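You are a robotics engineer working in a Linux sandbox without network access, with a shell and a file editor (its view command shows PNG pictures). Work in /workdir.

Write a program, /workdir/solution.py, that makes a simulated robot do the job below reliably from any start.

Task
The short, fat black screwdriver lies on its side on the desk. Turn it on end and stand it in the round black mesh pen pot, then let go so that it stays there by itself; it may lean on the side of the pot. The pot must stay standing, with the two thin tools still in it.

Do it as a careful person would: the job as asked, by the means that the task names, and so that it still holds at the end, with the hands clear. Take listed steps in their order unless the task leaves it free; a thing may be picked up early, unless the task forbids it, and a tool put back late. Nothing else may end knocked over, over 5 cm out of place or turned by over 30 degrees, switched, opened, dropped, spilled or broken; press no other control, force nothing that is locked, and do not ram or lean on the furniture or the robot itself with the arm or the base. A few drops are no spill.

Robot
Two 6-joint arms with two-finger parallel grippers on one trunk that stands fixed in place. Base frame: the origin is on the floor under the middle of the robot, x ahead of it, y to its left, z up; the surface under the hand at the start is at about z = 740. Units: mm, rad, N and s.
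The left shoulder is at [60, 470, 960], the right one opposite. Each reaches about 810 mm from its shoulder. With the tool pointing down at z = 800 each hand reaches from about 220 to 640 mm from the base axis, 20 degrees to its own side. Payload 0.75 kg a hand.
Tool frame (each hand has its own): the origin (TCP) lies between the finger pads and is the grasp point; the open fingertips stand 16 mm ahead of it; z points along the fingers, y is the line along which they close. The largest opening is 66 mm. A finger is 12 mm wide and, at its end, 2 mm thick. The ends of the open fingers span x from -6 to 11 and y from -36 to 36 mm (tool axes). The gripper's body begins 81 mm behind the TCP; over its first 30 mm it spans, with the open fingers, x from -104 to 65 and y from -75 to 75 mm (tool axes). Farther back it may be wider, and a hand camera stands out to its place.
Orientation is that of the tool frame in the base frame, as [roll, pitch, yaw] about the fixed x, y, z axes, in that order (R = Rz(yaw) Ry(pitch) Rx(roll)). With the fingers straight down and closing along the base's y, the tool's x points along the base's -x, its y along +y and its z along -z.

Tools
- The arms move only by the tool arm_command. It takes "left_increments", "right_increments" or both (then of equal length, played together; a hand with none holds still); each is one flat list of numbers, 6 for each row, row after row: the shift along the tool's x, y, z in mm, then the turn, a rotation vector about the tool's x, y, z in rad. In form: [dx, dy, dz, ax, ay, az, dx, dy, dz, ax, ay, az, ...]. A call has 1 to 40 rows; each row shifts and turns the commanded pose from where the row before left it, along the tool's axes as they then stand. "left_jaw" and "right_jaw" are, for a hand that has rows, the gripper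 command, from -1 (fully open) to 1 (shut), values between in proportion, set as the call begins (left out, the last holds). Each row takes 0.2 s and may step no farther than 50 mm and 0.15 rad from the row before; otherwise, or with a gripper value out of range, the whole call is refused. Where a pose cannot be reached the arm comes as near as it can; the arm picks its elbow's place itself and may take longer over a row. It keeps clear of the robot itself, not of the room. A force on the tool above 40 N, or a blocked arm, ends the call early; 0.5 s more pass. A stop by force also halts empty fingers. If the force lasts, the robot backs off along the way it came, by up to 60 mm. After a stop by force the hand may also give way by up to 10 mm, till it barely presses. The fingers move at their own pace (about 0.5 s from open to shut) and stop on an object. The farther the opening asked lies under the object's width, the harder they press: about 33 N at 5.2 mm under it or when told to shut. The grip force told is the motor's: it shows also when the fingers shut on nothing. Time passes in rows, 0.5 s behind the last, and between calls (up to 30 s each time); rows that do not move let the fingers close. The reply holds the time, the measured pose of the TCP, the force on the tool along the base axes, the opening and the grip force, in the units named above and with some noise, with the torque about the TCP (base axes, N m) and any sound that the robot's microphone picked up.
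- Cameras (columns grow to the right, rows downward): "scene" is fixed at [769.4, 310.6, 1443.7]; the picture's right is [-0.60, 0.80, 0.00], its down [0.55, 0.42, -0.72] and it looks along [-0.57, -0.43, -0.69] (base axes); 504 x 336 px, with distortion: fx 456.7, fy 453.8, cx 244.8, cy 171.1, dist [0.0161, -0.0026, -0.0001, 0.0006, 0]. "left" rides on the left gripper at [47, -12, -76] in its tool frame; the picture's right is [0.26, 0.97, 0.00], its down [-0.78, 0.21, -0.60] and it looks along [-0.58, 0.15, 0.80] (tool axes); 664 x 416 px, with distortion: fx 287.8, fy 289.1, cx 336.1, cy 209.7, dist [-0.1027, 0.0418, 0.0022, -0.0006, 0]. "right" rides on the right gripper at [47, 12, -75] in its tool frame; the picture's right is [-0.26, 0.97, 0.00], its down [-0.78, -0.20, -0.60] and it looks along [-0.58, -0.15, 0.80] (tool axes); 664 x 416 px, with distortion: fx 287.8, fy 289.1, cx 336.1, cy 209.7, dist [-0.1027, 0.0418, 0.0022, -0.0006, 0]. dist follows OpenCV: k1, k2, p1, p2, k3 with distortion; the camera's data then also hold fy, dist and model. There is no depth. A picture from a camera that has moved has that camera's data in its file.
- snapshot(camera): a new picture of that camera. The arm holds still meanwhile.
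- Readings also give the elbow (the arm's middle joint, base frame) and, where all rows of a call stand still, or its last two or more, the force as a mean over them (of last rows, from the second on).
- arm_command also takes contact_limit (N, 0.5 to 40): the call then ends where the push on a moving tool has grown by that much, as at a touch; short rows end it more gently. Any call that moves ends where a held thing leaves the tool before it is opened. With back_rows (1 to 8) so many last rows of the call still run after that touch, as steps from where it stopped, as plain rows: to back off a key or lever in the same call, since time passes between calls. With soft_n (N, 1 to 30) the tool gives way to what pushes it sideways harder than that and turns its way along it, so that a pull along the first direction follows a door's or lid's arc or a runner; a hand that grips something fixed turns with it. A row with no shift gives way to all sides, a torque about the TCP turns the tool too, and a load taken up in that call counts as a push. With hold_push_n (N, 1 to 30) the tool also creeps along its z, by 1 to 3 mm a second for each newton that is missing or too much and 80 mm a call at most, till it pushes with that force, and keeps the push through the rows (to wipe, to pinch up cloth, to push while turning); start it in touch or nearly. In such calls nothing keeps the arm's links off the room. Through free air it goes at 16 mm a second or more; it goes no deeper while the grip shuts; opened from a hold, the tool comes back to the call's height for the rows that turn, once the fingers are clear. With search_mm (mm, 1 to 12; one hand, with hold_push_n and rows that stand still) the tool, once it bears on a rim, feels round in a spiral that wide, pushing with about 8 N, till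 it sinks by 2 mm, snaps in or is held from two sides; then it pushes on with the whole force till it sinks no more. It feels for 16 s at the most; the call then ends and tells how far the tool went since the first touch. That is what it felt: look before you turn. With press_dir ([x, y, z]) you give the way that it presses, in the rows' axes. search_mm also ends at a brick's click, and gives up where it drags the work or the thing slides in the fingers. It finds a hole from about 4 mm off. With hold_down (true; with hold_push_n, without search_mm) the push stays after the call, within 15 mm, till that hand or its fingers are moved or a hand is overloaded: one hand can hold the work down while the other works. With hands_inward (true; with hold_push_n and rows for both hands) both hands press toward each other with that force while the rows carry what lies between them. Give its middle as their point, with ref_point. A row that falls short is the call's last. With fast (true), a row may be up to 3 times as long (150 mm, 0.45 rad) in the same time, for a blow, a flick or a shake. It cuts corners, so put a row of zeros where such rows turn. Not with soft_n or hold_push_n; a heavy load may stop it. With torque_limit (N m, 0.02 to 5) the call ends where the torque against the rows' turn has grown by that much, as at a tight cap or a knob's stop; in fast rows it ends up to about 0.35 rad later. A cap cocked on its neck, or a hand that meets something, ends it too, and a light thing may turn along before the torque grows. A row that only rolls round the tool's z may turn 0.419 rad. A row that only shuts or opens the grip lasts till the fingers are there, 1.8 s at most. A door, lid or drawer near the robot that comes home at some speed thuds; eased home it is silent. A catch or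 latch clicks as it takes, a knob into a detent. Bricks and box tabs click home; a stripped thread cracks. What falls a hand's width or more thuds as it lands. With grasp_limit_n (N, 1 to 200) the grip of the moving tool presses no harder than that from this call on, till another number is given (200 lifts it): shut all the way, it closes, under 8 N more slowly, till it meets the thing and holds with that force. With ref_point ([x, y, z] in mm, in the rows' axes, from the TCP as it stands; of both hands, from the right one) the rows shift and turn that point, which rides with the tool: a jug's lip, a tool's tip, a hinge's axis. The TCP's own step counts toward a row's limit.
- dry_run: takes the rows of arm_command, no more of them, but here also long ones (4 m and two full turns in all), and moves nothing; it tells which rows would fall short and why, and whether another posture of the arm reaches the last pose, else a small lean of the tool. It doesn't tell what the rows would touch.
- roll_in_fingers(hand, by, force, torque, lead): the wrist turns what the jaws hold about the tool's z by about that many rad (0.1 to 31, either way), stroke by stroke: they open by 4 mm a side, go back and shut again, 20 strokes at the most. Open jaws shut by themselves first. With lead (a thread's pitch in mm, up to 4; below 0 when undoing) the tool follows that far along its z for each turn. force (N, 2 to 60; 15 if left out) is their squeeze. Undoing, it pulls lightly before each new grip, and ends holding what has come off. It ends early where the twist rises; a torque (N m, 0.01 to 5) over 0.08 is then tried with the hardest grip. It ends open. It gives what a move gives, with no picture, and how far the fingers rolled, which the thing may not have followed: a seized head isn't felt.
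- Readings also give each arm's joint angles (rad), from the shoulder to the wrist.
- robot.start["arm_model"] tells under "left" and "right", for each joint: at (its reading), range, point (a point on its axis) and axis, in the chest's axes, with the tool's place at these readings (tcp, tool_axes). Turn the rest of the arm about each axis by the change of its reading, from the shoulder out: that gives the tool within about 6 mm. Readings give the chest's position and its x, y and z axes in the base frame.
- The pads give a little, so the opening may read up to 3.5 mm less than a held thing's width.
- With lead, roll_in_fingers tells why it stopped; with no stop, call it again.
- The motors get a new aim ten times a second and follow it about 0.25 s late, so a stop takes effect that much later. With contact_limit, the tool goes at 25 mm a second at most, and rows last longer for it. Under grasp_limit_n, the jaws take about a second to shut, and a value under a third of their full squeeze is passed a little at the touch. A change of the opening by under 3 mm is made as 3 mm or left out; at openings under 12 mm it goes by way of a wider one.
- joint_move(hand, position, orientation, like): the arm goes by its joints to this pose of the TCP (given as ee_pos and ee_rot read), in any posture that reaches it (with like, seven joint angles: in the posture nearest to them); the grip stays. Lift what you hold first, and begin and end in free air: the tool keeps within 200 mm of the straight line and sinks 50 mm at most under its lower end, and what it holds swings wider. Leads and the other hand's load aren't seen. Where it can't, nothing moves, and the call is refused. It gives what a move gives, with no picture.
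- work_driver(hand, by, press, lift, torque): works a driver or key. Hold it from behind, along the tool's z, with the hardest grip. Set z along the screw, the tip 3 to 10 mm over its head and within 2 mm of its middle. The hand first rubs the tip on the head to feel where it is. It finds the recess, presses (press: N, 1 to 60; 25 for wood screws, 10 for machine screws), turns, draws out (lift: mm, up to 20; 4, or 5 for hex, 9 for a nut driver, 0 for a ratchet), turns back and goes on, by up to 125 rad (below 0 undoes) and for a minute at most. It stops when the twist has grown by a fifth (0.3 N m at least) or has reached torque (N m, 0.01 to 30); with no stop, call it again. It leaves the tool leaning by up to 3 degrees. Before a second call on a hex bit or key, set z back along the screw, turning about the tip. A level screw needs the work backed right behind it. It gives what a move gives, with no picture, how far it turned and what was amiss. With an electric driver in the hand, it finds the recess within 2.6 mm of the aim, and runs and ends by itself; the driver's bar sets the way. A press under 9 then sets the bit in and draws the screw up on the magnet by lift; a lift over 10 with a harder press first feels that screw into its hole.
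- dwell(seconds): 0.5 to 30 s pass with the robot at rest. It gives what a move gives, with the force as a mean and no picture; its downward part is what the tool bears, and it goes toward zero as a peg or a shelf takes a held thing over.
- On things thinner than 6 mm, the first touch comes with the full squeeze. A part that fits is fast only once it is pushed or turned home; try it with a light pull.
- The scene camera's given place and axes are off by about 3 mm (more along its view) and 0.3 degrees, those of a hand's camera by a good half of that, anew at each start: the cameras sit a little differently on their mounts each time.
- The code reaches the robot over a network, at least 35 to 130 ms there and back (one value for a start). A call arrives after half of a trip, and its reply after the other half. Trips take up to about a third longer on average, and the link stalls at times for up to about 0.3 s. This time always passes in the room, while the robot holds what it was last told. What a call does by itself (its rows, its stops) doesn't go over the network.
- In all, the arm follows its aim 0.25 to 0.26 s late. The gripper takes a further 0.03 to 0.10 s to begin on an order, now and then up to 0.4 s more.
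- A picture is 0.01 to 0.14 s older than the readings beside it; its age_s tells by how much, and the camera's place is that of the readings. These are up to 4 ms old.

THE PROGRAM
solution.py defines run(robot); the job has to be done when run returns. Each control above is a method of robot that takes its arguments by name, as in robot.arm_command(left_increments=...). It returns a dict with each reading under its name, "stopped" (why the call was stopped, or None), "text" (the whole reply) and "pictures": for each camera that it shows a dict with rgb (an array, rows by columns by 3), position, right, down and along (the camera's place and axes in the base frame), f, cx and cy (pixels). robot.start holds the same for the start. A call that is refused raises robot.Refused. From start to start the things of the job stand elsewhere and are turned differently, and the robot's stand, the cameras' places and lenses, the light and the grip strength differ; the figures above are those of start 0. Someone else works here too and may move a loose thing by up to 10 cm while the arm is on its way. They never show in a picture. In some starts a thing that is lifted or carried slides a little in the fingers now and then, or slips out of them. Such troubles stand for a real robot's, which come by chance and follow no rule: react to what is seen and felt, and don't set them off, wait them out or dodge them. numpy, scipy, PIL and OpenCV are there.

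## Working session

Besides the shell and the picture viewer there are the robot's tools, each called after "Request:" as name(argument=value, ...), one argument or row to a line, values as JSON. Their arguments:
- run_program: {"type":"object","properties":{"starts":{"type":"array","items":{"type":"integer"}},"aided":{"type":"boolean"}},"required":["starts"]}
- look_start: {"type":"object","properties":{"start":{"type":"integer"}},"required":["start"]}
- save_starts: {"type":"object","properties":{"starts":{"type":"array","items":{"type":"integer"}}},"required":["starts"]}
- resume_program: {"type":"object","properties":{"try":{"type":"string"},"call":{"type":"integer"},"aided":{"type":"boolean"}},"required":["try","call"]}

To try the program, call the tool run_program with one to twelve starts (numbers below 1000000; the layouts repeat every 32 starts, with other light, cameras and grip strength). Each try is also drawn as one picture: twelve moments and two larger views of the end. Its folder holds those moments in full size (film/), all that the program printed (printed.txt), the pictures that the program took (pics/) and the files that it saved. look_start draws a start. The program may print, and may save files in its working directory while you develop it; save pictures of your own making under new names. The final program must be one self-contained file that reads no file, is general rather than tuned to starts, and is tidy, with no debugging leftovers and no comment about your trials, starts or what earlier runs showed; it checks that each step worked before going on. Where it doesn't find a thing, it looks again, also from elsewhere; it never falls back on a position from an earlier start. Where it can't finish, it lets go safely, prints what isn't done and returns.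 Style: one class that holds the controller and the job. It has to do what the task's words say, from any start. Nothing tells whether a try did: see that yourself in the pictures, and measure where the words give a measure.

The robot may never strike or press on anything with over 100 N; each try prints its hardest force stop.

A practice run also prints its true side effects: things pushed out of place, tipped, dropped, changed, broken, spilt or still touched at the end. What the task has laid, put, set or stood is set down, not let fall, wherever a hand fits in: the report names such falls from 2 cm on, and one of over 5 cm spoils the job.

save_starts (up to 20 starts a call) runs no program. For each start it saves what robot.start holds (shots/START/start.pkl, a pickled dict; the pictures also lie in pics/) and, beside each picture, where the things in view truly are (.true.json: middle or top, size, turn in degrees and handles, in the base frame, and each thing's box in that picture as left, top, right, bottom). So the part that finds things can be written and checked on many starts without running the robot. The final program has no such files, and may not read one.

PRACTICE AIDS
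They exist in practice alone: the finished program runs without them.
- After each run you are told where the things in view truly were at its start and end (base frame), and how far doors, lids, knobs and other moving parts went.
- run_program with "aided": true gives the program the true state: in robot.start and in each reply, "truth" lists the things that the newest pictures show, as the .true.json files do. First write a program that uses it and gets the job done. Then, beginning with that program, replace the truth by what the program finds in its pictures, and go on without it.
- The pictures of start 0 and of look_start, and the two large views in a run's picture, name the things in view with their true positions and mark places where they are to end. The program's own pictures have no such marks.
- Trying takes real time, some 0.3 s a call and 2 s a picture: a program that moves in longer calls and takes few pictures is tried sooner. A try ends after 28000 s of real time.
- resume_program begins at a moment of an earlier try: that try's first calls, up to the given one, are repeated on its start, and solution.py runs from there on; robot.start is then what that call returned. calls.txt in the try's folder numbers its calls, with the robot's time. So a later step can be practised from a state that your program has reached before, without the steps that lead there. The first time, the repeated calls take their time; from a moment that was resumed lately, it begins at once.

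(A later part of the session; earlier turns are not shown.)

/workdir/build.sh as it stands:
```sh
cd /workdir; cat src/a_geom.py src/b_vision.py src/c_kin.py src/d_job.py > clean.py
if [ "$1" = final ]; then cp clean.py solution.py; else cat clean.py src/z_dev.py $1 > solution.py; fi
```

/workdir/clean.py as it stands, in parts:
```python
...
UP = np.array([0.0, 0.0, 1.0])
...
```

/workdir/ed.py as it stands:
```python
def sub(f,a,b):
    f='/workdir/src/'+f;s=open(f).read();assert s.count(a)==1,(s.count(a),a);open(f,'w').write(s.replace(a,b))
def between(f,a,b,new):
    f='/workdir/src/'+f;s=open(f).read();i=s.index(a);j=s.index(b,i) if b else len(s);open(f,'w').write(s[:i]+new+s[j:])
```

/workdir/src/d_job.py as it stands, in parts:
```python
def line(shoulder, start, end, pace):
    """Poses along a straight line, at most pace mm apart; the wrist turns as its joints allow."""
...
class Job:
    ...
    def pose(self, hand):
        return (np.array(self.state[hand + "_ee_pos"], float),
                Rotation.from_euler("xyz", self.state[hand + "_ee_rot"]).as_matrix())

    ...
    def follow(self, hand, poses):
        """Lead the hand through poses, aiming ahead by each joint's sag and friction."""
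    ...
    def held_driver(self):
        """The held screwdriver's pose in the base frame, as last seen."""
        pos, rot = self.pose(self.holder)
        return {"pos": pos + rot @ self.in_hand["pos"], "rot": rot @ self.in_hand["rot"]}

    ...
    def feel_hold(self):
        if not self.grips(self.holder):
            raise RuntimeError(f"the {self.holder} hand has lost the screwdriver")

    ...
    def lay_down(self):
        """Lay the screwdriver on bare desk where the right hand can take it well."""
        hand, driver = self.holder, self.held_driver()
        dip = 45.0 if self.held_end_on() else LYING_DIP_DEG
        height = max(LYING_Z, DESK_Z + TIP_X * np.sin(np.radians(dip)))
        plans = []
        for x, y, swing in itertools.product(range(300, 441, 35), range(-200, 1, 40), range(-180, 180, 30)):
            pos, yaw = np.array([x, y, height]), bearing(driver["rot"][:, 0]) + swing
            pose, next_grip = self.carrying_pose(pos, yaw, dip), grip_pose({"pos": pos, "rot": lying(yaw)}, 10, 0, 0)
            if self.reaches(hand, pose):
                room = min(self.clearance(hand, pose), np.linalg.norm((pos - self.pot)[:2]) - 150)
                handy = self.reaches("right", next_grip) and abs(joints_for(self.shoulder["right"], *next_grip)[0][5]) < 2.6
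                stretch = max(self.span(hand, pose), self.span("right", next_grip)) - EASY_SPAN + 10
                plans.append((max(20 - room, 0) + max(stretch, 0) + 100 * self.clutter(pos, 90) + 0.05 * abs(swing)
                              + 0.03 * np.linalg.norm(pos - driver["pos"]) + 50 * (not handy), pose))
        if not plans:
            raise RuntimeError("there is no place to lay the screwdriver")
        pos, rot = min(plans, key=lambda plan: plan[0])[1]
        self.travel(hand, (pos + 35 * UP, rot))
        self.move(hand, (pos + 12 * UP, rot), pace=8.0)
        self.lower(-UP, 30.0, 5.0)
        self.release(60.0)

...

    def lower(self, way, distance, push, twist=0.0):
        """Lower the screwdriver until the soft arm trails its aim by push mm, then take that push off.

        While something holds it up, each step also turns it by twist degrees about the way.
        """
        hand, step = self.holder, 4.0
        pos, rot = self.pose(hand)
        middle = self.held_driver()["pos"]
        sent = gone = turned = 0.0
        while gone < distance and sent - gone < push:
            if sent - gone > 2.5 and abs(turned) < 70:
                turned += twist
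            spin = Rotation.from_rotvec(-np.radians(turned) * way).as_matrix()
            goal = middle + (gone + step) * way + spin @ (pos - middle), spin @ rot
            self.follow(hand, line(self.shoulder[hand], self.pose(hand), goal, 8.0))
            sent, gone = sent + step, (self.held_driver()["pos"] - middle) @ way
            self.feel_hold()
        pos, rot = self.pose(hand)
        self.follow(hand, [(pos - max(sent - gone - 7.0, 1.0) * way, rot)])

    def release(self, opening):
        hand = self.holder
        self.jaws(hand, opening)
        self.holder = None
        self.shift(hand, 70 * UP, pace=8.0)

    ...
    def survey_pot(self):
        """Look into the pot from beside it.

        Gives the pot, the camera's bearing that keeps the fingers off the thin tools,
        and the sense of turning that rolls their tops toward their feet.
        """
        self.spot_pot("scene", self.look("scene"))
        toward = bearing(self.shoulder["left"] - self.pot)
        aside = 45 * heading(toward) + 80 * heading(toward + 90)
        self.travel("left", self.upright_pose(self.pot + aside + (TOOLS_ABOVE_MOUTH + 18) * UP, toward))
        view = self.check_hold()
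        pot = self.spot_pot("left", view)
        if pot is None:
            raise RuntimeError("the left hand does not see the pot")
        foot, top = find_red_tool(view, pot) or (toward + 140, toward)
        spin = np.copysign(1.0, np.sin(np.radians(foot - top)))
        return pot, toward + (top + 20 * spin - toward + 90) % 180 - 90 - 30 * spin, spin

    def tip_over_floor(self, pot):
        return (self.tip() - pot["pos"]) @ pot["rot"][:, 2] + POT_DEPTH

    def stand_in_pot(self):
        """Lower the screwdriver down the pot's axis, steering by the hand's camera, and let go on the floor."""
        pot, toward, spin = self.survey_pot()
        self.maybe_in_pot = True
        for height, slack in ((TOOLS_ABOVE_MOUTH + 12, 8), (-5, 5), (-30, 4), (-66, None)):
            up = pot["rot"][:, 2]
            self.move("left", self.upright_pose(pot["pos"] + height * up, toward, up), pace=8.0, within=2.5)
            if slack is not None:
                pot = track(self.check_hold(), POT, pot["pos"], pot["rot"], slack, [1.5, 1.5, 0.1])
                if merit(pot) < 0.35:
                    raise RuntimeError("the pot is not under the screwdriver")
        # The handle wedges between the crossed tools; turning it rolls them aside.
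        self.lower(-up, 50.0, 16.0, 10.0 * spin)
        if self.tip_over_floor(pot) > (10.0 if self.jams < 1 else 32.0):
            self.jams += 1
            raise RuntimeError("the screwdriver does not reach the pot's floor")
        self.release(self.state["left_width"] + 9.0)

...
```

Request:
run_program(
  starts=[14,15,16,17,18],
  aided=true,
)

```text
start 14: the program ran to its end; ended at 130 s after 117 calls; force stops 0; side effects: none; picture: runs/012_start14/film.png
truly, at the start (base frame, mm): stubby screwdriver middle [322.0, 37.0, 756.0], turned -111.0 degrees; pen pot middle [430.0, 150.0, 789.0], turned 90.0 degrees; fibreglass brush middle [419.0, 158.0, 803.0], turned 90.0 degrees; pin vice middle [441.0, 142.0, 803.0], turned 90.0 degrees; axle punch middle [622.0, 154.0, 746.0], turned 117.0 degrees
truly, at the end (base frame, mm): stubby screwdriver middle [419.0, 164.0, 792.0], turned -91.0 degrees; pen pot middle [422.0, 164.0, 789.0], turned 116.0 degrees; fibreglass brush middle [400.0, 158.0, 805.0], turned 89.0 degrees; pin vice middle [439.0, 161.0, 803.0], turned 105.0 degrees; glue bottle cap middle [560.0, -450.0, 820.0], turned 90.0 degrees; lid middle [590.0, -350.0, 813.0], turned 90.0 degrees; degreaser bottle cap middle [420.0, -650.0, 872.0], turned 102.0 degrees; glue bottle middle [560.0, -450.0, 783.0], turned 90.0 degrees; tin of grey paint middle [590.0, -350.0, 775.0], turned 90.0 degrees; bottle of degreaser middle [420.0, -650.0, 808.0], turned 102.0 degrees
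truly, parts that move: tweezer arm turns from 0 (shut) to 5 (open) degrees: 0 at the start, 0 to 0 on the way, 0 at the end
PLAN ('right', (12, -8, 0))
Setback: the screwdriver is not under the hand
PLAN ('right', (28, -16, 0))
PLAN ('right', (12, 0, 0))
GAP 1.3 [426.0, 159.0, 792.0]
BLOB 0.91
Done: the screwdriver stands in the pot.

start 15: the program ran to its end; ended at 87 s after 75 calls; force stops 0; side effects: none; picture: runs/012_start15/film.png
truly, at the start (base frame, mm): stubby screwdriver middle [379.0, -192.0, 756.0], turned -91.0 degrees; pen pot middle [380.0, 50.0, 789.0], turned 90.0 degrees; fibreglass brush middle [369.0, 58.0, 803.0], turned 90.0 degrees; pin vice middle [391.0, 42.0, 803.0], turned 90.0 degrees; lid middle [540.0, -450.0, 813.0], turned 90.0 degrees; tin of grey paint middle [540.0, -450.0, 775.0], turned 90.0 degrees; glue bottle cap middle [510.0, -550.0, 820.0], turned 90.0 degrees; jeweller's screwdriver middle [576.0, -134.0, 746.0], turned 93.0 degrees; axle punch middle [572.0, 54.0, 746.0], turned 117.0 degrees; brass wheel gauge middle [579.0, -8.0, 745.0], turned 78.0 degrees
truly, at the end (base frame, mm): stubby screwdriver middle [375.0, 58.0, 792.0], turned -99.0 degrees; pen pot middle [376.0, 59.0, 789.0], turned 91.0 degrees; lid middle [540.0, -450.0, 813.0], turned 90.0 degrees; fibreglass brush middle [357.0, 67.0, 804.0], turned 111.0 degrees; glue bottle cap middle [510.0, -550.0, 820.0], turned 90.0 degrees; pin vice middle [393.0, 51.0, 804.0], turned 61.0 degrees; tin of grey paint middle [540.0, -450.0, 775.0], turned 90.0 degrees; glue bottle middle [510.0, -550.0, 783.0], turned 90.0 degrees; small screw middle [550.0, 202.0, 744.0], turned -53.0 degrees; jeweller's screwdriver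 middle [576.0, -134.0, 746.0], turned 93.0 degrees
truly, parts that move: right catch of the spares tub turns from 0 (shut) to 90 (open) degrees: -0 at the start, -0 to -0 on the way, -0 at the end; tweezer arm turns from 0 (shut) to 5 (open) degrees: 0 at the start, 0 to 0 on the way, 0 at the end
PLAN ('right', (12, 0, 0))
GAP -1.8 [377.0, 54.0, 792.0]
BLOB 0.85
Done: the screwdriver stands in the pot.

start 16: the program ran to its end; ended at 91 s after 77 calls; force stops 0; side effects: none; picture: runs/012_start16/film.png
truly, at the start (base frame, mm): stubby screwdriver middle [348.0, -176.0, 756.0], turned 52.0 degrees; pen pot middle [380.0, 100.0, 789.0], turned 90.0 degrees; fibreglass brush middle [369.0, 109.0, 803.0], turned 90.0 degrees; pin vice middle [391.0, 92.0, 803.0], turned 90.0 degrees; axle punch middle [572.0, 104.0, 746.0], turned 117.0 degrees; brass wheel gauge middle [579.0, 42.0, 745.0], turned 78.0 degrees; black tool tray middle [600.0, 74.0, 749.0], turned 95.0 degrees; tweezer arm middle [622.0, 73.0, 747.0], turned to 0.0 degrees (shut 0.0, open 5.0); steel tweezers middle [627.0, 76.0, 747.0], turned 99.0 degrees; jeweller's screwdriver middle [576.0, -84.0, 746.0], turned 93.0 degrees; jeweller's screwdriver middle [600.0, -69.0, 746.0], turned 97.0 degrees; jeweller's screwdriver middle [628.0, -85.0, 746.0], turned 91.0 degrees; lid middle [540.0, -400.0, 813.0], turned 90.0 degrees; jeweller's screwdriver middle [651.0, -62.0, 746.0], turned 98.0 degrees
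truly, at the end (base frame, mm): stubby screwdriver middle [376.0, 108.0, 792.0], turned -161.0 degrees; pen pot middle [378.0, 107.0, 789.0], turned 108.0 degrees; fibreglass brush middle [361.0, 107.0, 803.0], turned 101.0 degrees; pin vice middle [398.0, 103.0, 804.0], turned 95.0 degrees; lid middle [540.0, -400.0, 813.0], turned 90.0 degrees; glue bottle cap middle [510.0, -500.0, 820.0], turned 90.0 degrees; tin of grey paint middle [540.0, -400.0, 775.0], turned 90.0 degrees; glue bottle middle [510.0, -500.0, 783.0], turned 90.0 degrees; degreaser bottle cap middle [370.0, -700.0, 872.0], turned 102.0 degrees; bottle of degreaser middle [370.0, -700.0, 808.0], turned 102.0 degrees
truly, parts that move: tweezer arm turns from 0 (shut) to 5 (open) degrees: 0 at the start, 0 to 0 on the way, 0 at the end; right catch of the spares tub turns from 0 (shut) to 90 (open) degrees: -0 at the start, -0 to -0 on the way, -0 at the end; left catch of the spares tub turns from 0 (shut) to 90 (open) degrees: -0 at the start, -0 to -0 on the way, -0 at the end
PLAN ('right', (12, 0, 0))
Setback: the screwdriver is not under the hand
PLAN ('right', (12, 0, 0))
GAP 6.0 [375.0, 105.0, 799.0]
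BLOB 0.98
Done: the screwdriver stands in the pot.

start 17: the program ran to its end; ended at 90 s after 71 calls; force stops 0; side effects: none; picture: runs/012_start17/film.png
truly, at the start (base frame, mm): stubby screwdriver middle [382.0, -180.0, 756.0], turned 15.0 degrees; pen pot middle [380.0, 50.0, 789.0], turned 90.0 degrees; fibreglass brush middle [369.0, 59.0, 803.0], turned 90.0 degrees; pin vice middle [391.0, 42.0, 803.0], turned 90.0 degrees; axle punch middle [572.0, 54.0, 746.0], turned 117.0 degrees; brass wheel gauge middle [579.0, -8.0, 745.0], turned 78.0 degrees; black tool tray middle [600.0, 24.0, 749.0], turned 95.0 degrees; tweezer arm middle [622.0, 23.0, 747.0], turned to 0.0 degrees (shut 0.0, open 5.0); steel tweezers middle [627.0, 26.0, 747.0], turned 99.0 degrees; jeweller's screwdriver middle [576.0, -134.0, 746.0], turned 93.0 degrees; jeweller's screwdriver middle [600.0, -119.0, 746.0], turned 97.0 degrees
truly, at the end (base frame, mm): stubby screwdriver middle [369.0, 58.0, 792.0], turned -117.0 degrees; pen pot middle [375.0, 58.0, 789.0], turned 103.0 degrees; lid middle [540.0, -450.0, 813.0], turned 90.0 degrees; spray bottle middle [340.0, 625.0, 875.0], turned -180.0 degrees; fibreglass brush middle [352.0, 53.0, 805.0], turned 116.0 degrees; pin vice middle [386.0, 50.0, 802.0], turned 100.0 degrees; glue bottle cap middle [510.0, -550.0, 820.0], turned 90.0 degrees; tin of grey paint middle [540.0, -450.0, 775.0], turned 90.0 degrees; glue bottle middle [510.0, -550.0, 783.0], turned 90.0 degrees; jeweller's screwdriver middle [576.0, -134.0, 746.0], turned 93.0 degrees
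truly, parts that move: tweezer arm turns from 0 (shut) to 5 (open) degrees: 0 at the start, 0 to 0 on the way, 0 at the end; right catch of the spares tub turns from 0 (shut) to 90 (open) degrees: -0 at the start, -0 to -0 on the way, -0 at the end
PLAN ('right', (12, 0, 0))
GAP -0.9 [371.0, 53.0, 792.0]
BLOB 0.90
Done: the screwdriver stands in the pot.

start 18: the program ran to its end; ended at 94 s after 75 calls; force stops 0; side effects: none; picture: runs/012_start18/film.png
truly, at the start (base frame, mm): stubby screwdriver middle [430.0, -59.0, 756.0], turned -152.0 degrees; pen pot middle [380.0, 50.0, 789.0], turned 90.0 degrees; fibreglass brush middle [369.0, 58.0, 803.0], turned 90.0 degrees; pin vice middle [391.0, 42.0, 803.0], turned 90.0 degrees; jeweller's screwdriver middle [576.0, -134.0, 746.0], turned 93.0 degrees; jeweller's screwdriver middle [600.0, -120.0, 746.0], turned 97.0 degrees; brass wheel gauge middle [579.0, -8.0, 745.0], turned 78.0 degrees; axle punch middle [572.0, 54.0, 746.0], turned 117.0 degrees; jeweller's screwdriver middle [628.0, -135.0, 746.0], turned 91.0 degrees; black tool tray middle [600.0, 24.0, 749.0], turned 95.0 degrees; jeweller's screwdriver middle [651.0, -112.0, 746.0], turned 98.0 degrees; tweezer arm middle [622.0, 23.0, 747.0], turned to 0.0 degrees (shut 0.0, open 5.0); steel tweezers middle [627.0, 25.0, 747.0], turned 99.0 degrees; lid middle [540.0, -450.0, 813.0], turned 90.0 degrees
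truly, at the end (base frame, mm): stubby screwdriver middle [371.0, 54.0, 792.0], turned -131.0 degrees; pen pot middle [374.0, 57.0, 789.0], turned 92.0 degrees; lid middle [540.0, -450.0, 813.0], turned 90.0 degrees; fibreglass brush middle [356.0, 67.0, 804.0], turned 91.0 degrees; glue bottle cap middle [510.0, -550.0, 820.0], turned 90.0 degrees; pin vice middle [391.0, 49.0, 804.0], turned 76.0 degrees; tin of grey paint middle [540.0, -450.0, 775.0], turned 90.0 degrees; glue bottle middle [510.0, -550.0, 783.0], turned 90.0 degrees; small screw middle [550.0, 202.0, 744.0], turned -53.0 degrees; jeweller's screwdriver middle [576.0, -134.0, 746.0], turned 93.0 degrees
truly, parts that move: tweezer arm turns from 0 (shut) to 5 (open) degrees: 0 at the start, 0 to 0 on the way, 0 at the end; right catch of the spares tub turns from 0 (shut) to 90 (open) degrees: -0 at the start, -0 to -0 on the way, -0 at the end; left catch of the spares tub turns from 0 (shut) to 90 (open) degrees: -0 at the start, -0 to -0 on the way, -0 at the end
PLAN ('right', (12, -8, 0))
GAP -2.3 [374.0, 50.0, 792.0]
BLOB 0.98
Done: the screwdriver stands in the pot.
```

```bash
cd /workdir && cat > ins <<'E'
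#!/usr/bin/env python3
import sys,re,glob
for d in sorted(glob.glob('/workdir/runs/%03d_start*'%int(sys.argv[1]))):
    t=open(d+'/dev.txt').read()
    for part in t.split('SURVEY')[1:]:
        head=part.split('\n')[0]; part=part.split('jaws left 66')[0]; L=part.split('\n')
        i=[k for k,l in enumerate(L) if 'lower l' in l]
        if not i: print(d[-10:],'no lower'); continue
        num=lambda l:[float(x) for x in re.findall(r'-?\d+\.?\d*',l)]
        print(d.split('_')[-1],re.sub(r'np.float64|[(),]','',head)[:12],'|',re.sub(r'\s+|\.(?!\d)',' ',L[i[0]-1])[14:34],'->',re.sub(r' +',' ',re.sub(r'\.(?!\d)',' ',L[i[-1]+1]))[14:])
        print('   ',' '.join('%.0f(%.0f)'%(num(L[k])[4],num(L[k])[11]) for k in i),'| after:',' '.join('%.0f,%.0f,%.0f'%tuple(num(l)[5:8]) for l in L[i[-1]:] if ' err ' in l))
E
chmod +x ins; ./ins 12
```

```text
start14  90.0 1.0 |  [ -4  2  823 ] tilt ->  [ -4 -2 792 ] tilt 84 pot [430 161 ] 0 [-23 -7 806 ] [ 16 -3 803 ]
    857(6) 854(6) 853(10) 847(2) 847(13) 842(2) 834(-2) 833(6) 832(12) 833(12) 833(15) 833(16) 833(-3) | after: -5,2,-13 -5,3,-16 0,1,0
start15  90.0 1.0 |  [ -4  1  825 ] tilt ->  [ -1 0 792 ] tilt 84 pot [378 54 ] 0 [-20 7 804 ] [ 16 -9 803 ]
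    857(6) 853(6) 851(8) 847(-0) 844(5) 838(-2) 835(6) 830(4) 828(7) 828(14) 828(11) 829(12) 829(14) 829(-3) | after: -2,4,-13 -2,4,-12 0,0,0
start16  85.0 1.0 |  [ -2  4  824 ] tilt ->  [ -3 3 799 ] tilt 82 pot [378 102 ] 0 [-19 0 803 ] [ 16 -6 804 ]
    856(6) 853(6) 851(8) 843(-2) 842(8) 840(7) 838(1) 837(3) 837(6) 838(19) 836(-6) | after: -7,2,-12 -2,2,-10 0,-0,0
start17  90.0 1.0 |  [ -3  4  824 ] tilt ->  [ -6 -1 792 ] tilt 82 pot [377 54 ] 0 [-24 -4 806 ] [ 13 -7 803 ]
    858(5) 854(5) 852(4) 848(0) 841(-1) 840(8) 835(8) 830(6) 829(11) 830(7) 830(9) 830(13) 831(-2) | after: -7,0,-11 -3,0,-12 -0,0,0
start18  90.0 1.0 |  [ -5  -1  823 ] til ->  [ -4 -3 792 ] tilt 84 pot [378 53 ] 0 [-19 10 805 ] [ 18 -8 803 ]
    859(5) 856(5) 855(6) 853(4) 845(-1) 839(3) 834(5) 832(8) 832(10) 832(13) 831(12) 832(11) 832(-3) | after: -2,3,-9 -4,4,-14 0,0,0
```

```bash
cd /workdir && cat > e6.py <<'E'
from ed import *
between('d_job.py','    def lower(self','    def release(self','''    def lower(self, way, gap, push, twist=0.0):
        """Set the screwdriver down over a gap: lower it until the soft arm trails its aim by push mm,
        then take that push off. Held up on the way, it is turned by twist degrees, four times at most."""
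        hand, step = self.holder, 4.0
        pos, rot = self.pose(hand)
        middle = self.held_driver()["pos"]
        sent, gone, turns = 0.0, 0.0, 0
        while gone < gap + 18.0 and sent - gone < push:
            spin = Rotation.from_rotvec(-np.radians(turns * twist) * way).as_matrix()
            goal = middle + (gone + step) * way + spin @ (pos - middle), spin @ rot
            self.follow(hand, line(self.shoulder[hand], self.pose(hand), goal, 8.0))
            self.feel_hold()
            gain = (self.held_driver()["pos"] - middle) @ way - gone
            sent, gone = sent + step, gone + gain
            if gain < 0.6 * step and gone < gap - 4.0 and turns < 4:
                turns += 1
        pos, rot = self.pose(hand)
        self.follow(hand, [(pos - max(sent - gone - 7.0, 1.0) * way, rot)])

''')
sub('d_job.py','self.lower(-UP, 30.0, 5.0)','self.lower(-UP, 12.0, 5.0)')
sub('d_job.py','self.lower(-up, 50.0, 16.0, 10.0 * spin)','self.lower(-up, self.tip_over_floor(pot), 14.0, 10.0 * spin)')
sub('d_job.py','% 180 - 90 - 30 * spin','% 180 - 90 - 25 * spin')
E
python3 e6.py && sh build.sh && python3 -c "import solution"
```

```text
(no output)
```

Request:
run_program(
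  starts=[19,20,21,22,23,24,25,26],
  aided=true,
)

```text
start 19: the program ran to its end; ended at 100 s after 81 calls; force stops 0; side effects: none; picture: runs/013_start19/film.png
truly, at the start (base frame, mm): stubby screwdriver middle [466.0, -90.0, 756.0], turned -168.0 degrees; pen pot middle [430.0, 100.0, 789.0], turned 90.0 degrees; fibreglass brush middle [419.0, 109.0, 803.0], turned 90.0 degrees; pin vice middle [441.0, 92.0, 803.0], turned 90.0 degrees; axle punch middle [622.0, 104.0, 746.0], turned 117.0 degrees; brass wheel gauge middle [629.0, 42.0, 745.0], turned 78.0 degrees; black tool tray middle [650.0, 74.0, 749.0], turned 95.0 degrees; lid middle [590.0, -400.0, 813.0], turned 90.0 degrees; tweezer arm middle [672.0, 73.0, 747.0], turned to 0.0 degrees (shut 0.0, open 5.0); steel tweezers middle [677.0, 76.0, 747.0], turned 99.0 degrees
truly, at the end (base frame, mm): stubby screwdriver middle [417.0, 105.0, 792.0], turned -157.0 degrees; pen pot middle [423.0, 106.0, 789.0], turned 88.0 degrees; fibreglass brush middle [404.0, 117.0, 804.0], turned 78.0 degrees; pin vice middle [438.0, 97.0, 803.0], turned 78.0 degrees; lid middle [590.0, -400.0, 813.0], turned 90.0 degrees; glue bottle cap middle [560.0, -500.0, 820.0], turned 90.0 degrees; tin of grey paint middle [590.0, -400.0, 775.0], turned 90.0 degrees; glue bottle middle [560.0, -500.0, 783.0], turned 90.0 degrees
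truly, parts that move: tweezer arm turns from 0 (shut) to 5 (open) degrees: 0 at the start, 0 to 0 on the way, 0 at the end; right catch of the spares tub turns from 0 (shut) to 90 (open) degrees: -0 at the start, -0 to -0 on the way, -0 at the end; left catch of the spares tub turns from 0 (shut) to 90 (open) degrees: -0 at the start, -0 to -0 on the way, -0 at the end
PLAN ('right', (12, 0, 0))
GAP 28.6 [425.0, 100.0, 822.0]
GAP -2.0 [422.0, 101.0, 792.0]
BLOB 1.00
Done: the screwdriver stands in the pot.

start 20: the program ran to its end; ended at 81 s after 74 calls; force stops 0; side effects: none; picture: runs/013_start20/film.png
truly, at the start (base frame, mm): stubby screwdriver middle [272.0, 22.0, 756.0], turned 115.0 degrees; pen pot middle [380.0, 150.0, 789.0], turned 90.0 degrees; pin vice middle [391.0, 142.0, 803.0], turned 90.0 degrees; fibreglass brush middle [369.0, 158.0, 803.0], turned 90.0 degrees; jeweller's screwdriver middle [576.0, -34.0, 746.0], turned 93.0 degrees; jeweller's screwdriver middle [600.0, -20.0, 746.0], turned 97.0 degrees; lid middle [540.0, -350.0, 813.0], turned 90.0 degrees; jeweller's screwdriver middle [628.0, -35.0, 746.0], turned 91.0 degrees; tin of grey paint middle [540.0, -350.0, 775.0], turned 90.0 degrees; jeweller's screwdriver middle [651.0, -12.0, 746.0], turned 98.0 degrees; axle punch middle [572.0, 154.0, 746.0], turned 117.0 degrees; black tool tray middle [600.0, 124.0, 749.0], turned 95.0 degrees; right catch of the spares tub middle [700.0, -99.0, 763.0], turned to -0.0 degrees (shut 0.0, open 90.0); steel tweezers middle [627.0, 125.0, 747.0], turned 99.0 degrees; tweezer arm middle [622.0, 123.0, 747.0], turned to 0.0 degrees (shut 0.0, open 5.0); spares tub lid middle [705.0, -165.0, 771.0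], turned 95.0 degrees
truly, at the end (base frame, mm): stubby screwdriver middle [375.0, 154.0, 792.0], turned -155.0 degrees; pen pot middle [378.0, 154.0, 789.0], turned 87.0 degrees; fibreglass brush middle [361.0, 165.0, 804.0], turned 111.0 degrees; pin vice middle [395.0, 145.0, 804.0], turned 75.0 degrees; glue bottle cap middle [510.0, -450.0, 820.0], turned 90.0 degrees; lid middle [540.0, -350.0, 813.0], turned 90.0 degrees; glue bottle middle [510.0, -450.0, 783.0], turned 90.0 degrees; degreaser bottle cap middle [370.0, -650.0, 872.0], turned 102.0 degrees; tin of grey paint middle [540.0, -350.0, 775.0], turned 90.0 degrees; bottle of degreaser middle [370.0, -650.0, 808.0], turned 102.0 degrees; spray bottle trigger middle [377.0, 725.0, 965.0], turned to -0.0 degrees (shut 0.0, open 20.0); spray bottle middle [340.0, 725.0, 875.0], turned 180.0 degrees; axle punch middle [572.0, 154.0, 746.0], turned 117.0 degrees
truly, parts that move: right catch of the spares tub turns from 0 (shut) to 90 (open) degrees: -0 at the start, -0 to -0 on the way, -0 at the end; tweezer arm turns from 0 (shut) to 5 (open) degrees: 0 at the start, 0 to 0 on the way, 0 at the end; spray bottle trigger turns from 0 (shut) to 20 (open) degrees: -0 at the start, -0 to -0 on the way, -0 at the end
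PLAN ('right', (0, 0, 0))
GAP 28.4 [379.0, 149.0, 822.0]
GAP -1.8 [377.0, 148.0, 792.0]
BLOB 0.97
Done: the screwdriver stands in the pot.

start 21: the program ran to its end; ended at 101 s after 73 calls; force stops 0; side effects: none; picture: runs/013_start21/film.png
truly, at the start (base frame, mm): stubby screwdriver middle [478.0, -123.0, 756.0], turned -146.0 degrees; pen pot middle [430.0, 100.0, 789.0], turned 90.0 degrees; fibreglass brush middle [419.0, 109.0, 803.0], turned 90.0 degrees; pin vice middle [441.0, 92.0, 803.0], turned 90.0 degrees; axle punch middle [622.0, 104.0, 746.0], turned 117.0 degrees; brass wheel gauge middle [629.0, 42.0, 745.0], turned 78.0 degrees; black tool tray middle [650.0, 74.0, 749.0], turned 95.0 degrees; lid middle [590.0, -400.0, 813.0], turned 90.0 degrees; tweezer arm middle [672.0, 73.0, 747.0], turned to 0.0 degrees (shut 0.0, open 5.0); jeweller's screwdriver middle [626.0, -83.0, 746.0], turned 93.0 degrees
truly, at the end (base frame, mm): stubby screwdriver middle [427.0, 106.0, 792.0], turned -112.0 degrees; pen pot middle [427.0, 110.0, 789.0], turned 92.0 degrees; fibreglass brush middle [411.0, 116.0, 803.0], turned 72.0 degrees; pin vice middle [447.0, 100.0, 804.0], turned 80.0 degrees; spray bottle trigger middle [426.0, 675.0, 965.0], turned to -0.0 degrees (shut 0.0, open 20.0); lid middle [590.0, -400.0, 813.0], turned 90.0 degrees; glue bottle cap middle [560.0, -500.0, 820.0], turned 90.0 degrees; tin of grey paint middle [590.0, -400.0, 775.0], turned 90.0 degrees; spray bottle middle [390.0, 675.0, 875.0], turned -180.0 degrees; glue bottle middle [560.0, -500.0, 783.0], turned 90.0 degrees; degreaser bottle cap middle [420.0, -700.0, 872.0], turned 102.0 degrees
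truly, parts that move: tweezer arm turns from 0 (shut) to 5 (open) degrees: 0 at the start, 0 to 0 on the way, 0 at the end; spray bottle trigger turns from 0 (shut) to 20 (open) degrees: -0 at the start, -0 to -0 on the way, -0 at the end; right catch of the spares tub turns from 0 (shut) to 90 (open) degrees: -0 at the start, -0 to -0 on the way, -0 at the end; left catch of the spares tub turns from 0 (shut) to 90 (open) degrees: -0 at the start, -0 to -0 on the way, -0 at the end
PLAN ('right', (12, 8, 0))
GAP 28.8 [427.0, 100.0, 824.0]
GAP -3.7 [430.0, 100.0, 792.0]
BLOB 0.99
Done: the screwdriver stands in the pot.

start 22: the program ran to its end; ended at 90 s after 77 calls; force stops 0; side effects: none; picture: runs/013_start22/film.png
truly, at the start (base frame, mm): stubby screwdriver middle [335.0, -99.0, 756.0], turned -124.0 degrees; pen pot middle [480.0, 100.0, 789.0], turned 90.0 degrees; fibreglass brush middle [469.0, 109.0, 803.0], turned 90.0 degrees; pin vice middle [491.0, 92.0, 803.0], turned 90.0 degrees
truly, at the end (base frame, mm): stubby screwdriver middle [472.0, 106.0, 792.0], turned -152.0 degrees; pen pot middle [474.0, 105.0, 789.0], turned 87.0 degrees; fibreglass brush middle [457.0, 114.0, 804.0], turned 71.0 degrees; pin vice middle [492.0, 96.0, 804.0], turned 70.0 degrees; lid middle [640.0, -400.0, 813.0], turned 90.0 degrees; glue bottle cap middle [610.0, -500.0, 820.0], turned 90.0 degrees; tin of grey paint middle [640.0, -400.0, 775.0], turned 90.0 degrees; glue bottle middle [610.0, -500.0, 783.0], turned 90.0 degrees
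truly, parts that move: tweezer arm turns from 0 (shut) to 5 (open) degrees: 0 at the start, 0 to 0 on the way, 0 at the end; right catch of the spares tub turns from 0 (shut) to 90 (open) degrees: -0 at the start, -0 to -0 on the way, -0 at the end
PLAN ('right', (12, -8, 0))
GAP 28.8 [476.0, 100.0, 823.0]
GAP -1.4 [475.0, 99.0, 792.0]
BLOB 0.97
Done: the screwdriver stands in the pot.

start 23: the program ran to its end; ended at 118 s after 103 calls; force stops 0; side effects: none; picture: runs/013_start23/film.png
truly, at the start (base frame, mm): stubby screwdriver middle [377.0, -160.0, 756.0], turned 93.0 degrees; pen pot middle [380.0, 150.0, 789.0], turned 90.0 degrees; fibreglass brush middle [369.0, 158.0, 803.0], turned 90.0 degrees; pin vice middle [391.0, 142.0, 803.0], turned 90.0 degrees; axle punch middle [572.0, 154.0, 746.0], turned 117.0 degrees; brass wheel gauge middle [579.0, 92.0, 745.0], turned 78.0 degrees; black tool tray middle [600.0, 124.0, 749.0], turned 95.0 degrees; tweezer arm middle [622.0, 123.0, 747.0], turned to 0.0 degrees (shut 0.0, open 5.0); steel tweezers middle [627.0, 125.0, 747.0], turned 99.0 degrees; lid middle [540.0, -350.0, 813.0], turned 90.0 degrees; jeweller's screwdriver middle [576.0, -34.0, 746.0], turned 93.0 degrees; jeweller's screwdriver middle [600.0, -20.0, 746.0], turned 97.0 degrees; tin of grey paint middle [540.0, -350.0, 775.0], turned 90.0 degrees; glue bottle cap middle [510.0, -450.0, 820.0], turned 90.0 degrees
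truly, at the end (base frame, mm): stubby screwdriver middle [371.0, 154.0, 792.0], turned -120.0 degrees; pen pot middle [373.0, 154.0, 789.0], turned 89.0 degrees; fibreglass brush middle [355.0, 164.0, 804.0], turned 78.0 degrees; pin vice middle [392.0, 146.0, 804.0], turned 110.0 degrees; glue bottle cap middle [510.0, -450.0, 820.0], turned 90.0 degrees; lid middle [540.0, -350.0, 813.0], turned 90.0 degrees; glue bottle middle [510.0, -450.0, 783.0], turned 90.0 degrees; tin of grey paint middle [540.0, -350.0, 775.0], turned 90.0 degrees; degreaser bottle cap middle [370.0, -650.0, 872.0], turned 102.0 degrees; bottle of degreaser middle [370.0, -650.0, 808.0], turned 102.0 degrees; axle punch middle [572.0, 154.0, 746.0], turned 117.0 degrees
truly, parts that move: tweezer arm turns from 0 (shut) to 5 (open) degrees: 0 at the start, 0 to 0 on the way, 0 at the end; right catch of the spares tub turns from 0 (shut) to 90 (open) degrees: -0 at the start, -0 to -0 on the way, -0 at the end; left catch of the spares tub turns from 0 (shut) to 90 (open) degrees: -0 at the start, -0 to -0 on the way, -0 at the end
PLAN ('right', (12, 0, 0))
Setback: the screwdriver is not under the hand
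PLAN ('right', (12, 0, 0))
Setback: the right arm stopped in row 5 (right hand): the held thing left the tool; the commanded pose is now
PLAN ('right', (12, 0, 0))
GAP 28.9 [376.0, 148.0, 823.0]
GAP -2.6 [376.0, 143.0, 792.0]
BLOB 0.99
Done: the screwdriver stands in the pot.

start 24: the program ran to its end; ended at 89 s after 71 calls; force stops 0; side effects: none; picture: runs/013_start24/film.png
truly, at the start (base frame, mm): stubby screwdriver middle [297.0, -142.0, 756.0], turned 146.0 degrees; pen pot middle [330.0, 100.0, 789.0], turned 90.0 degrees; pin vice middle [341.0, 92.0, 803.0], turned 90.0 degrees; fibreglass brush middle [319.0, 109.0, 803.0], turned 90.0 degrees; axle punch middle [522.0, 104.0, 746.0], turned 117.0 degrees; lid middle [490.0, -400.0, 813.0], turned 90.0 degrees; brass wheel gauge middle [529.0, 42.0, 745.0], turned 78.0 degrees; black tool tray middle [550.0, 74.0, 749.0], turned 95.0 degrees; tweezer arm middle [572.0, 73.0, 747.0], turned to 0.0 degrees (shut 0.0, open 5.0); steel tweezers middle [577.0, 76.0, 747.0], turned 99.0 degrees; tin of grey paint middle [490.0, -400.0, 775.0], turned 90.0 degrees; jeweller's screwdriver middle [526.0, -84.0, 746.0], turned 93.0 degrees; glue bottle cap middle [460.0, -500.0, 820.0], turned 90.0 degrees; jeweller's screwdriver middle [578.0, -85.0, 746.0], turned 91.0 degrees; spares tub lid middle [656.0, -215.0, 771.0], turned 95.0 degrees; glue bottle middle [460.0, -500.0, 783.0], turned 90.0 degrees
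truly, at the end (base frame, mm): stubby screwdriver middle [325.0, 99.0, 792.0], turned -127.0 degrees; pen pot middle [328.0, 101.0, 789.0], turned 85.0 degrees; lid middle [490.0, -400.0, 813.0], turned 90.0 degrees; fibreglass brush middle [311.0, 112.0, 804.0], turned 60.0 degrees; tin of grey paint middle [490.0, -400.0, 775.0], turned 90.0 degrees; pin vice middle [344.0, 90.0, 804.0], turned 119.0 degrees; glue bottle middle [460.0, -500.0, 783.0], turned 90.0 degrees; degreaser bottle cap middle [320.0, -700.0, 872.0], turned 102.0 degrees; art brush middle [600.0, -385.0, 745.0], turned 98.0 degrees; track tester middle [615.0, 400.0, 756.0], turned 90.0 degrees; bottle of degreaser middle [320.0, -700.0, 808.0], turned 102.0 degrees; axle punch middle [522.0, 104.0, 746.0], turned 117.0 degrees; jeweller's screwdriver middle [526.0, -84.0, 746.0], turned 93.0 degrees
truly, parts that move: tweezer arm turns from 0 (shut) to 5 (open) degrees: 0 at the start, 0 to 0 on the way, 0 at the end; right catch of the spares tub turns from 0 (shut) to 90 (open) degrees: -0 at the start, -0 to -0 on the way, -0 at the end; left catch of the spares tub turns from 0 (shut) to 90 (open) degrees: -0 at the start, -0 to -0 on the way, -0 at the end
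PLAN ('right', (6, 0, 0))
GAP 30.7 [327.0, 97.0, 826.0]
GAP -3.9 [327.0, 95.0, 792.0]
BLOB 0.97
Done: the screwdriver stands in the pot.

start 25: the program ran to its end; ended at 94 s after 73 calls; force stops 0; side effects: none; picture: runs/013_start25/film.png
truly, at the start (base frame, mm): stubby screwdriver middle [436.0, -182.0, 756.0], turned -144.0 degrees; pen pot middle [380.0, 50.0, 789.0], turned 90.0 degrees; fibreglass brush middle [369.0, 59.0, 803.0], turned 90.0 degrees; pin vice middle [391.0, 42.0, 803.0], turned 90.0 degrees; jeweller's screwdriver middle [576.0, -134.0, 746.0], turned 93.0 degrees; lid middle [540.0, -450.0, 813.0], turned 90.0 degrees; jeweller's screwdriver middle [600.0, -119.0, 746.0], turned 97.0 degrees; jeweller's screwdriver middle [628.0, -135.0, 746.0], turned 91.0 degrees; tin of grey paint middle [540.0, -450.0, 775.0], turned 90.0 degrees; brass wheel gauge middle [579.0, -8.0, 745.0], turned 78.0 degrees; jeweller's screwdriver middle [651.0, -112.0, 746.0], turned 98.0 degrees; right catch of the spares tub middle [700.0, -199.0, 763.0], turned to -0.0 degrees (shut 0.0, open 90.0); axle punch middle [572.0, 54.0, 746.0], turned 117.0 degrees; black tool tray middle [600.0, 24.0, 749.0], turned 95.0 degrees; spares tub lid middle [706.0, -265.0, 771.0], turned 95.0 degrees; steel tweezers middle [627.0, 26.0, 747.0], turned 99.0 degrees
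truly, at the end (base frame, mm): stubby screwdriver middle [369.0, 47.0, 792.0], turned -136.0 degrees; pen pot middle [376.0, 54.0, 789.0], turned 87.0 degrees; lid middle [540.0, -450.0, 813.0], turned 90.0 degrees; fibreglass brush middle [366.0, 69.0, 803.0], turned 92.0 degrees; pin vice middle [392.0, 45.0, 803.0], turned 124.0 degrees; tin of grey paint middle [540.0, -450.0, 775.0], turned 90.0 degrees; glue bottle middle [510.0, -550.0, 783.0], turned 90.0 degrees; jeweller's screwdriver middle [576.0, -134.0, 746.0], turned 93.0 degrees
truly, parts that move: right catch of the spares tub turns from 0 (shut) to 90 (open) degrees: -0 at the start, -0 to -0 on the way, -0 at the end; tweezer arm turns from 0 (shut) to 5 (open) degrees: 0 at the start, 0 to 0 on the way, 0 at the end; left catch of the spares tub turns from 0 (shut) to 90 (open) degrees: -0 at the start, -0 to -0 on the way, -0 at the end
PLAN ('right', (12, 8, 0))
GAP 29.5 [375.0, 50.0, 823.0]
GAP -2.7 [374.0, 46.0, 792.0]
BLOB 0.96
Done: the screwdriver stands in the pot.

start 26: the program ran to its end; ended at 208 s after 148 calls; force stops 0; side effects: none; picture: runs/013_start26/film.png
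truly, at the start (base frame, mm): stubby screwdriver middle [285.0, -182.0, 756.0], turned 139.0 degrees; pen pot middle [380.0, 100.0, 789.0], turned 90.0 degrees; fibreglass brush middle [369.0, 108.0, 803.0], turned 90.0 degrees; pin vice middle [391.0, 92.0, 803.0], turned 90.0 degrees; lid middle [540.0, -400.0, 813.0], turned 90.0 degrees; axle punch middle [572.0, 104.0, 746.0], turned 117.0 degrees; brass wheel gauge middle [579.0, 42.0, 745.0], turned 78.0 degrees; tin of grey paint middle [540.0, -400.0, 775.0], turned 90.0 degrees; glue bottle cap middle [510.0, -500.0, 820.0], turned 90.0 degrees; black tool tray middle [600.0, 74.0, 749.0], turned 95.0 degrees; tweezer arm middle [622.0, 73.0, 747.0], turned to 0.0 degrees (shut 0.0, open 5.0); steel tweezers middle [627.0, 75.0, 747.0], turned 99.0 degrees; jeweller's screwdriver middle [576.0, -84.0, 746.0], turned 93.0 degrees; jeweller's screwdriver middle [600.0, -70.0, 746.0], turned 97.0 degrees; jeweller's screwdriver middle [628.0, -85.0, 746.0], turned 91.0 degrees
truly, at the end (base frame, mm): stubby screwdriver middle [385.0, 111.0, 792.0], turned -51.0 degrees; pen pot middle [381.0, 110.0, 789.0], turned 88.0 degrees; fibreglass brush middle [363.0, 119.0, 804.0], turned 75.0 degrees; lid middle [540.0, -400.0, 813.0], turned 90.0 degrees; pin vice middle [392.0, 96.0, 803.0], turned 78.0 degrees; glue bottle cap middle [510.0, -500.0, 820.0], turned 90.0 degrees; tin of grey paint middle [540.0, -400.0, 775.0], turned 90.0 degrees; glue bottle middle [510.0, -500.0, 783.0], turned 90.0 degrees; degreaser bottle cap middle [370.0, -700.0, 872.0], turned 102.0 degrees; bottle of degreaser middle [370.0, -700.0, 808.0], turned 102.0 degrees
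truly, parts that move: tweezer arm turns from 0 (shut) to 5 (open) degrees: 0 at the start, 0 to 0 on the way, 0 at the end; right catch of the spares tub turns from 0 (shut) to 90 (open) degrees: -0 at the start, -0 to -0 on the way, -0 at the end; left catch of the spares tub turns from 0 (shut) to 90 (open) degrees: -0 at the start, -0 to -0 on the way, -0 at the end
PLAN ('right', (6, 0, 0))
Setback: the left hand does not see the offered handle
Setback: the left hand does not see the offered handle
Setback: the right arm stopped in row 1 (left hand): the held thing left the tool; the commanded pose is now t
PLAN ('right', (0, 0, 0))
Setback: the things are not where they were
PLAN ('right', (0, 0, 0))
GAP 27.5 [381.0, 98.0, 822.0]
GAP -1.1 [387.0, 102.0, 793.0]
BLOB 0.88
Done: the screwdriver stands in the pot.
```

```bash
cd /workdir && ./lg 13 26 | sed -n '/jaws right 0.0/,/SURVEY/p' | grep -v "^ move\|^ travel\|spot_pot" | sed 's/ pot \[380 100\] 0//' | cut -c1-120 | head -70; python3 - <<'E'
import cv2
im=cv2.imread('/workdir/runs/013_start26/fits.png');cv2.imwrite('/workdir/pics/m.png',im[240:960])
E
```

```text
 jaws right 0.0 32.5 29.0
 hold right [1.1 1.3 7.2] [-89.3 -0.1 0.7]
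 [6] TRUE drv [296.6 -196.3 796] tilt 2
 #7 track check_hold right[6] drv [295.6 -187.5 789.3] az 141 el -7 m 0.99 s 0.73 d [0.1 0.6 0.8]
 [7] TRUE drv [313.9 -58.9 846.4] tilt 126
 #8 track check_hold right[7] drv [298.4 -64 832.8] az -104 el -69 m 0.46 s 0.74 d [-3.2 -4.5 -5.9]
 jaws left 54.0 53.9 0.0
 [8] TRUE drv [312.9 -59.7 847.4] tilt 126
 #9 track hand_over left[8] drv [301.3 -64.7 836.7] az -90 el -70 m 0.40 s 1.00 d [-0.1 -5 -2]
 [9] TRUE drv [312.9 -59.7 847.4] tilt 126
 #10 track hand_over left[9] drv [301.5 -63.8 835.8] az -91 el -70 m 0.33 s 1.00 d [0.2 0.8 -0.9]
Setback: the left hand does not see the offered handle
 [10] TRUE drv [311.9 -59.7 847.4] tilt 126
 #11 track check_hold right[10] drv [296.5 -64.5 833.7] az -99 el -72 m 0.45 s 0.73 d [-2.8 -4.4 -5.9]
 jaws left 54.0 53.9 0.2
 [11] TRUE drv [312.9 -58.7 848.4] tilt 127
 #12 track hand_over left[11] drv [300.8 -64.4 838.1] az -90 el -70 m 0.38 s 1.00 d [1 -4.3 -1.7]
 [12] TRUE drv [312.9 -58.7 848.2] tilt 127
 #13 track hand_over left[12] drv [301.4 -63.2 837.6] az -91 el -70 m 0.33 s 1.00 d [0.7 1.2 -0.5]
Setback: the left hand does not see the offered handle
 [13] TRUE drv [311.9 -59.9 846.4] tilt 126
 #14 track check_hold right[13] drv [296.5 -65.1 832.6] az -107 el -69 m 0.47 s 0.74 d [-3.4 -4.2 -5.8]
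 jaws left 54.0 53.9 0.2
 [14] TRUE drv [311.7 -60.7 847.2] tilt 126
 #15 track hand_over left[14] drv [296.1 -76.7 855.4] az -87 el -71 m 0.39 s 0.97 d [-3.7 -15.6 17]
 [15] TRUE drv [311.7 -60.9 847.4] tilt 126
 #16 track hand_over left[15] drv [294.8 -76.8 856.6] az -87 el -71 m 0.42 s 1.00 d [-1.3 -0 1.2]
 [16] TRUE drv [311.7 -60.9 847.4] tilt 126
 #17 track hand_over left[16] drv [294.9 -76.1 857.5] az -86 el -71 m 0.52 s 1.00 d [0.2 0.7 0.9]
 [17] TRUE drv [311.7 -60.9 847.4] tilt 126
 #18 track hand_over left[17] drv [294.2 -76.8 854.5] az -86 el -71 m 0.41 s 1.00 d [-0.8 -0.7 -3]
 jaws left 0.0 33.6 29.0
 EXTRA 89.0 {'stopped in row 1 (left hand)': 'the held thing left the tool; the commanded pose is now the measured one'}
Setback: the right arm stopped in row 1 (left hand): the held thing left the tool; the commanded pose is now the measure
 jaws left 44.0 43.5 0.1
 [18] TRUE drv [242 -146 756.3] tilt 78
 #20 search spot_driver scene[18] drv [253.8 -274.2 755.5] az 175 el -6 m 0.62 s 1.00 
PLAN ('right' (0 0 0))
 jaws right 60.0 60.3 0.1
 [19] TRUE drv [242 -146 756.3] tilt 78
 #21 search spot_driver right[19] drv [244.3 -139.4 746.8] az -142 el -7 m 0.86 s 0.77 
 [20] TRUE drv [242 -146 756.3] tilt 78
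Setback: the things are not where they were
 [21] TRUE drv [242 -146 756.3] tilt 78
 #24 search spot_driver scene[21] drv [245.4 -145.5 755.4] az -144 el -6 m 0.95 s 1.00 
PLAN ('right' (0 0 0))
 jaws right 60.0 60.3 0.0
 [22] TRUE drv [242 -146 756.3] tilt 78
 #25 search spot_driver right[22] drv [243.1 -140.7 741] az -144 el -5 m 0.90 s 1.00 
 [23] TRUE drv [242 -146 756.3] tilt 78
 [24] TRUE drv [242 -146 756.3] tilt 78
 #27 track pick_up right[24] drv [238.3 -140.5 743.9] az -143 el -5 m 0.90 s 1.00 d [-4.8 0.1 2.9]
 [25] TRUE drv [242 -146 756.3] tilt 78
 #28 track pick_up right[25] drv [237.6 -140.3 745.5] az -143 el -6 m 0.91 s 1.00 d [-0.8 0.3 1.6]
 [26] TRUE drv [242 -146 756.3] tilt 78
 #29 track pick_up right[26] drv [236.9 -140.1 747.4] az -142 el -2 m 0.94 s 1.00 d [-0.7 0.2 1.9]
 jaws right 0.0 29.6 28.6
 hold right [0.6 -1.3 12.5] [-87.8 0.4 2.1]
 [27] TRUE drv [240.8 -145 797.6] tilt 78
 #30 track check_hold right[27] drv [237.5 -139.7 791.8] az -143 el -5 m 0.89 s 0.73 d [0.8 1.1 3.3]
 hold right [1.9 -0.4 9.1] [-84.2 -0.8 5.7]
 [28] TRUE drv [313.9 -68.1 856.3] tilt 81
 #31 track check_hold right[28] drv [302.2 -64.1 843.7] az -83 el -77 m 0.93 s 0.67 d [0.4 -2.9 1.6]
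 hold right [2.1 0.1 5.9] [-77.4 0.3 12.6]
 jaws left 54.0 53.4 0.1
 [29] TRUE drv [313.9 -67.1 856.5] tilt 81
 #32 track hand_over left[29] drv [306.4 -77.5 860.6] az -78 el -80 m 0.94 s 0.93 d [3.6 -14 16.2]
 [30] TRUE drv [313.9 -67.1 856.5] tilt 81
 #33 track hand_over left[30] drv [310.4 -75.5 857.3] az -82 el -80 m 0.96 s 1.00 d [4 2 -3.3]
 [31] TRUE drv [313.9 -67.1 856.5] tilt 81
```

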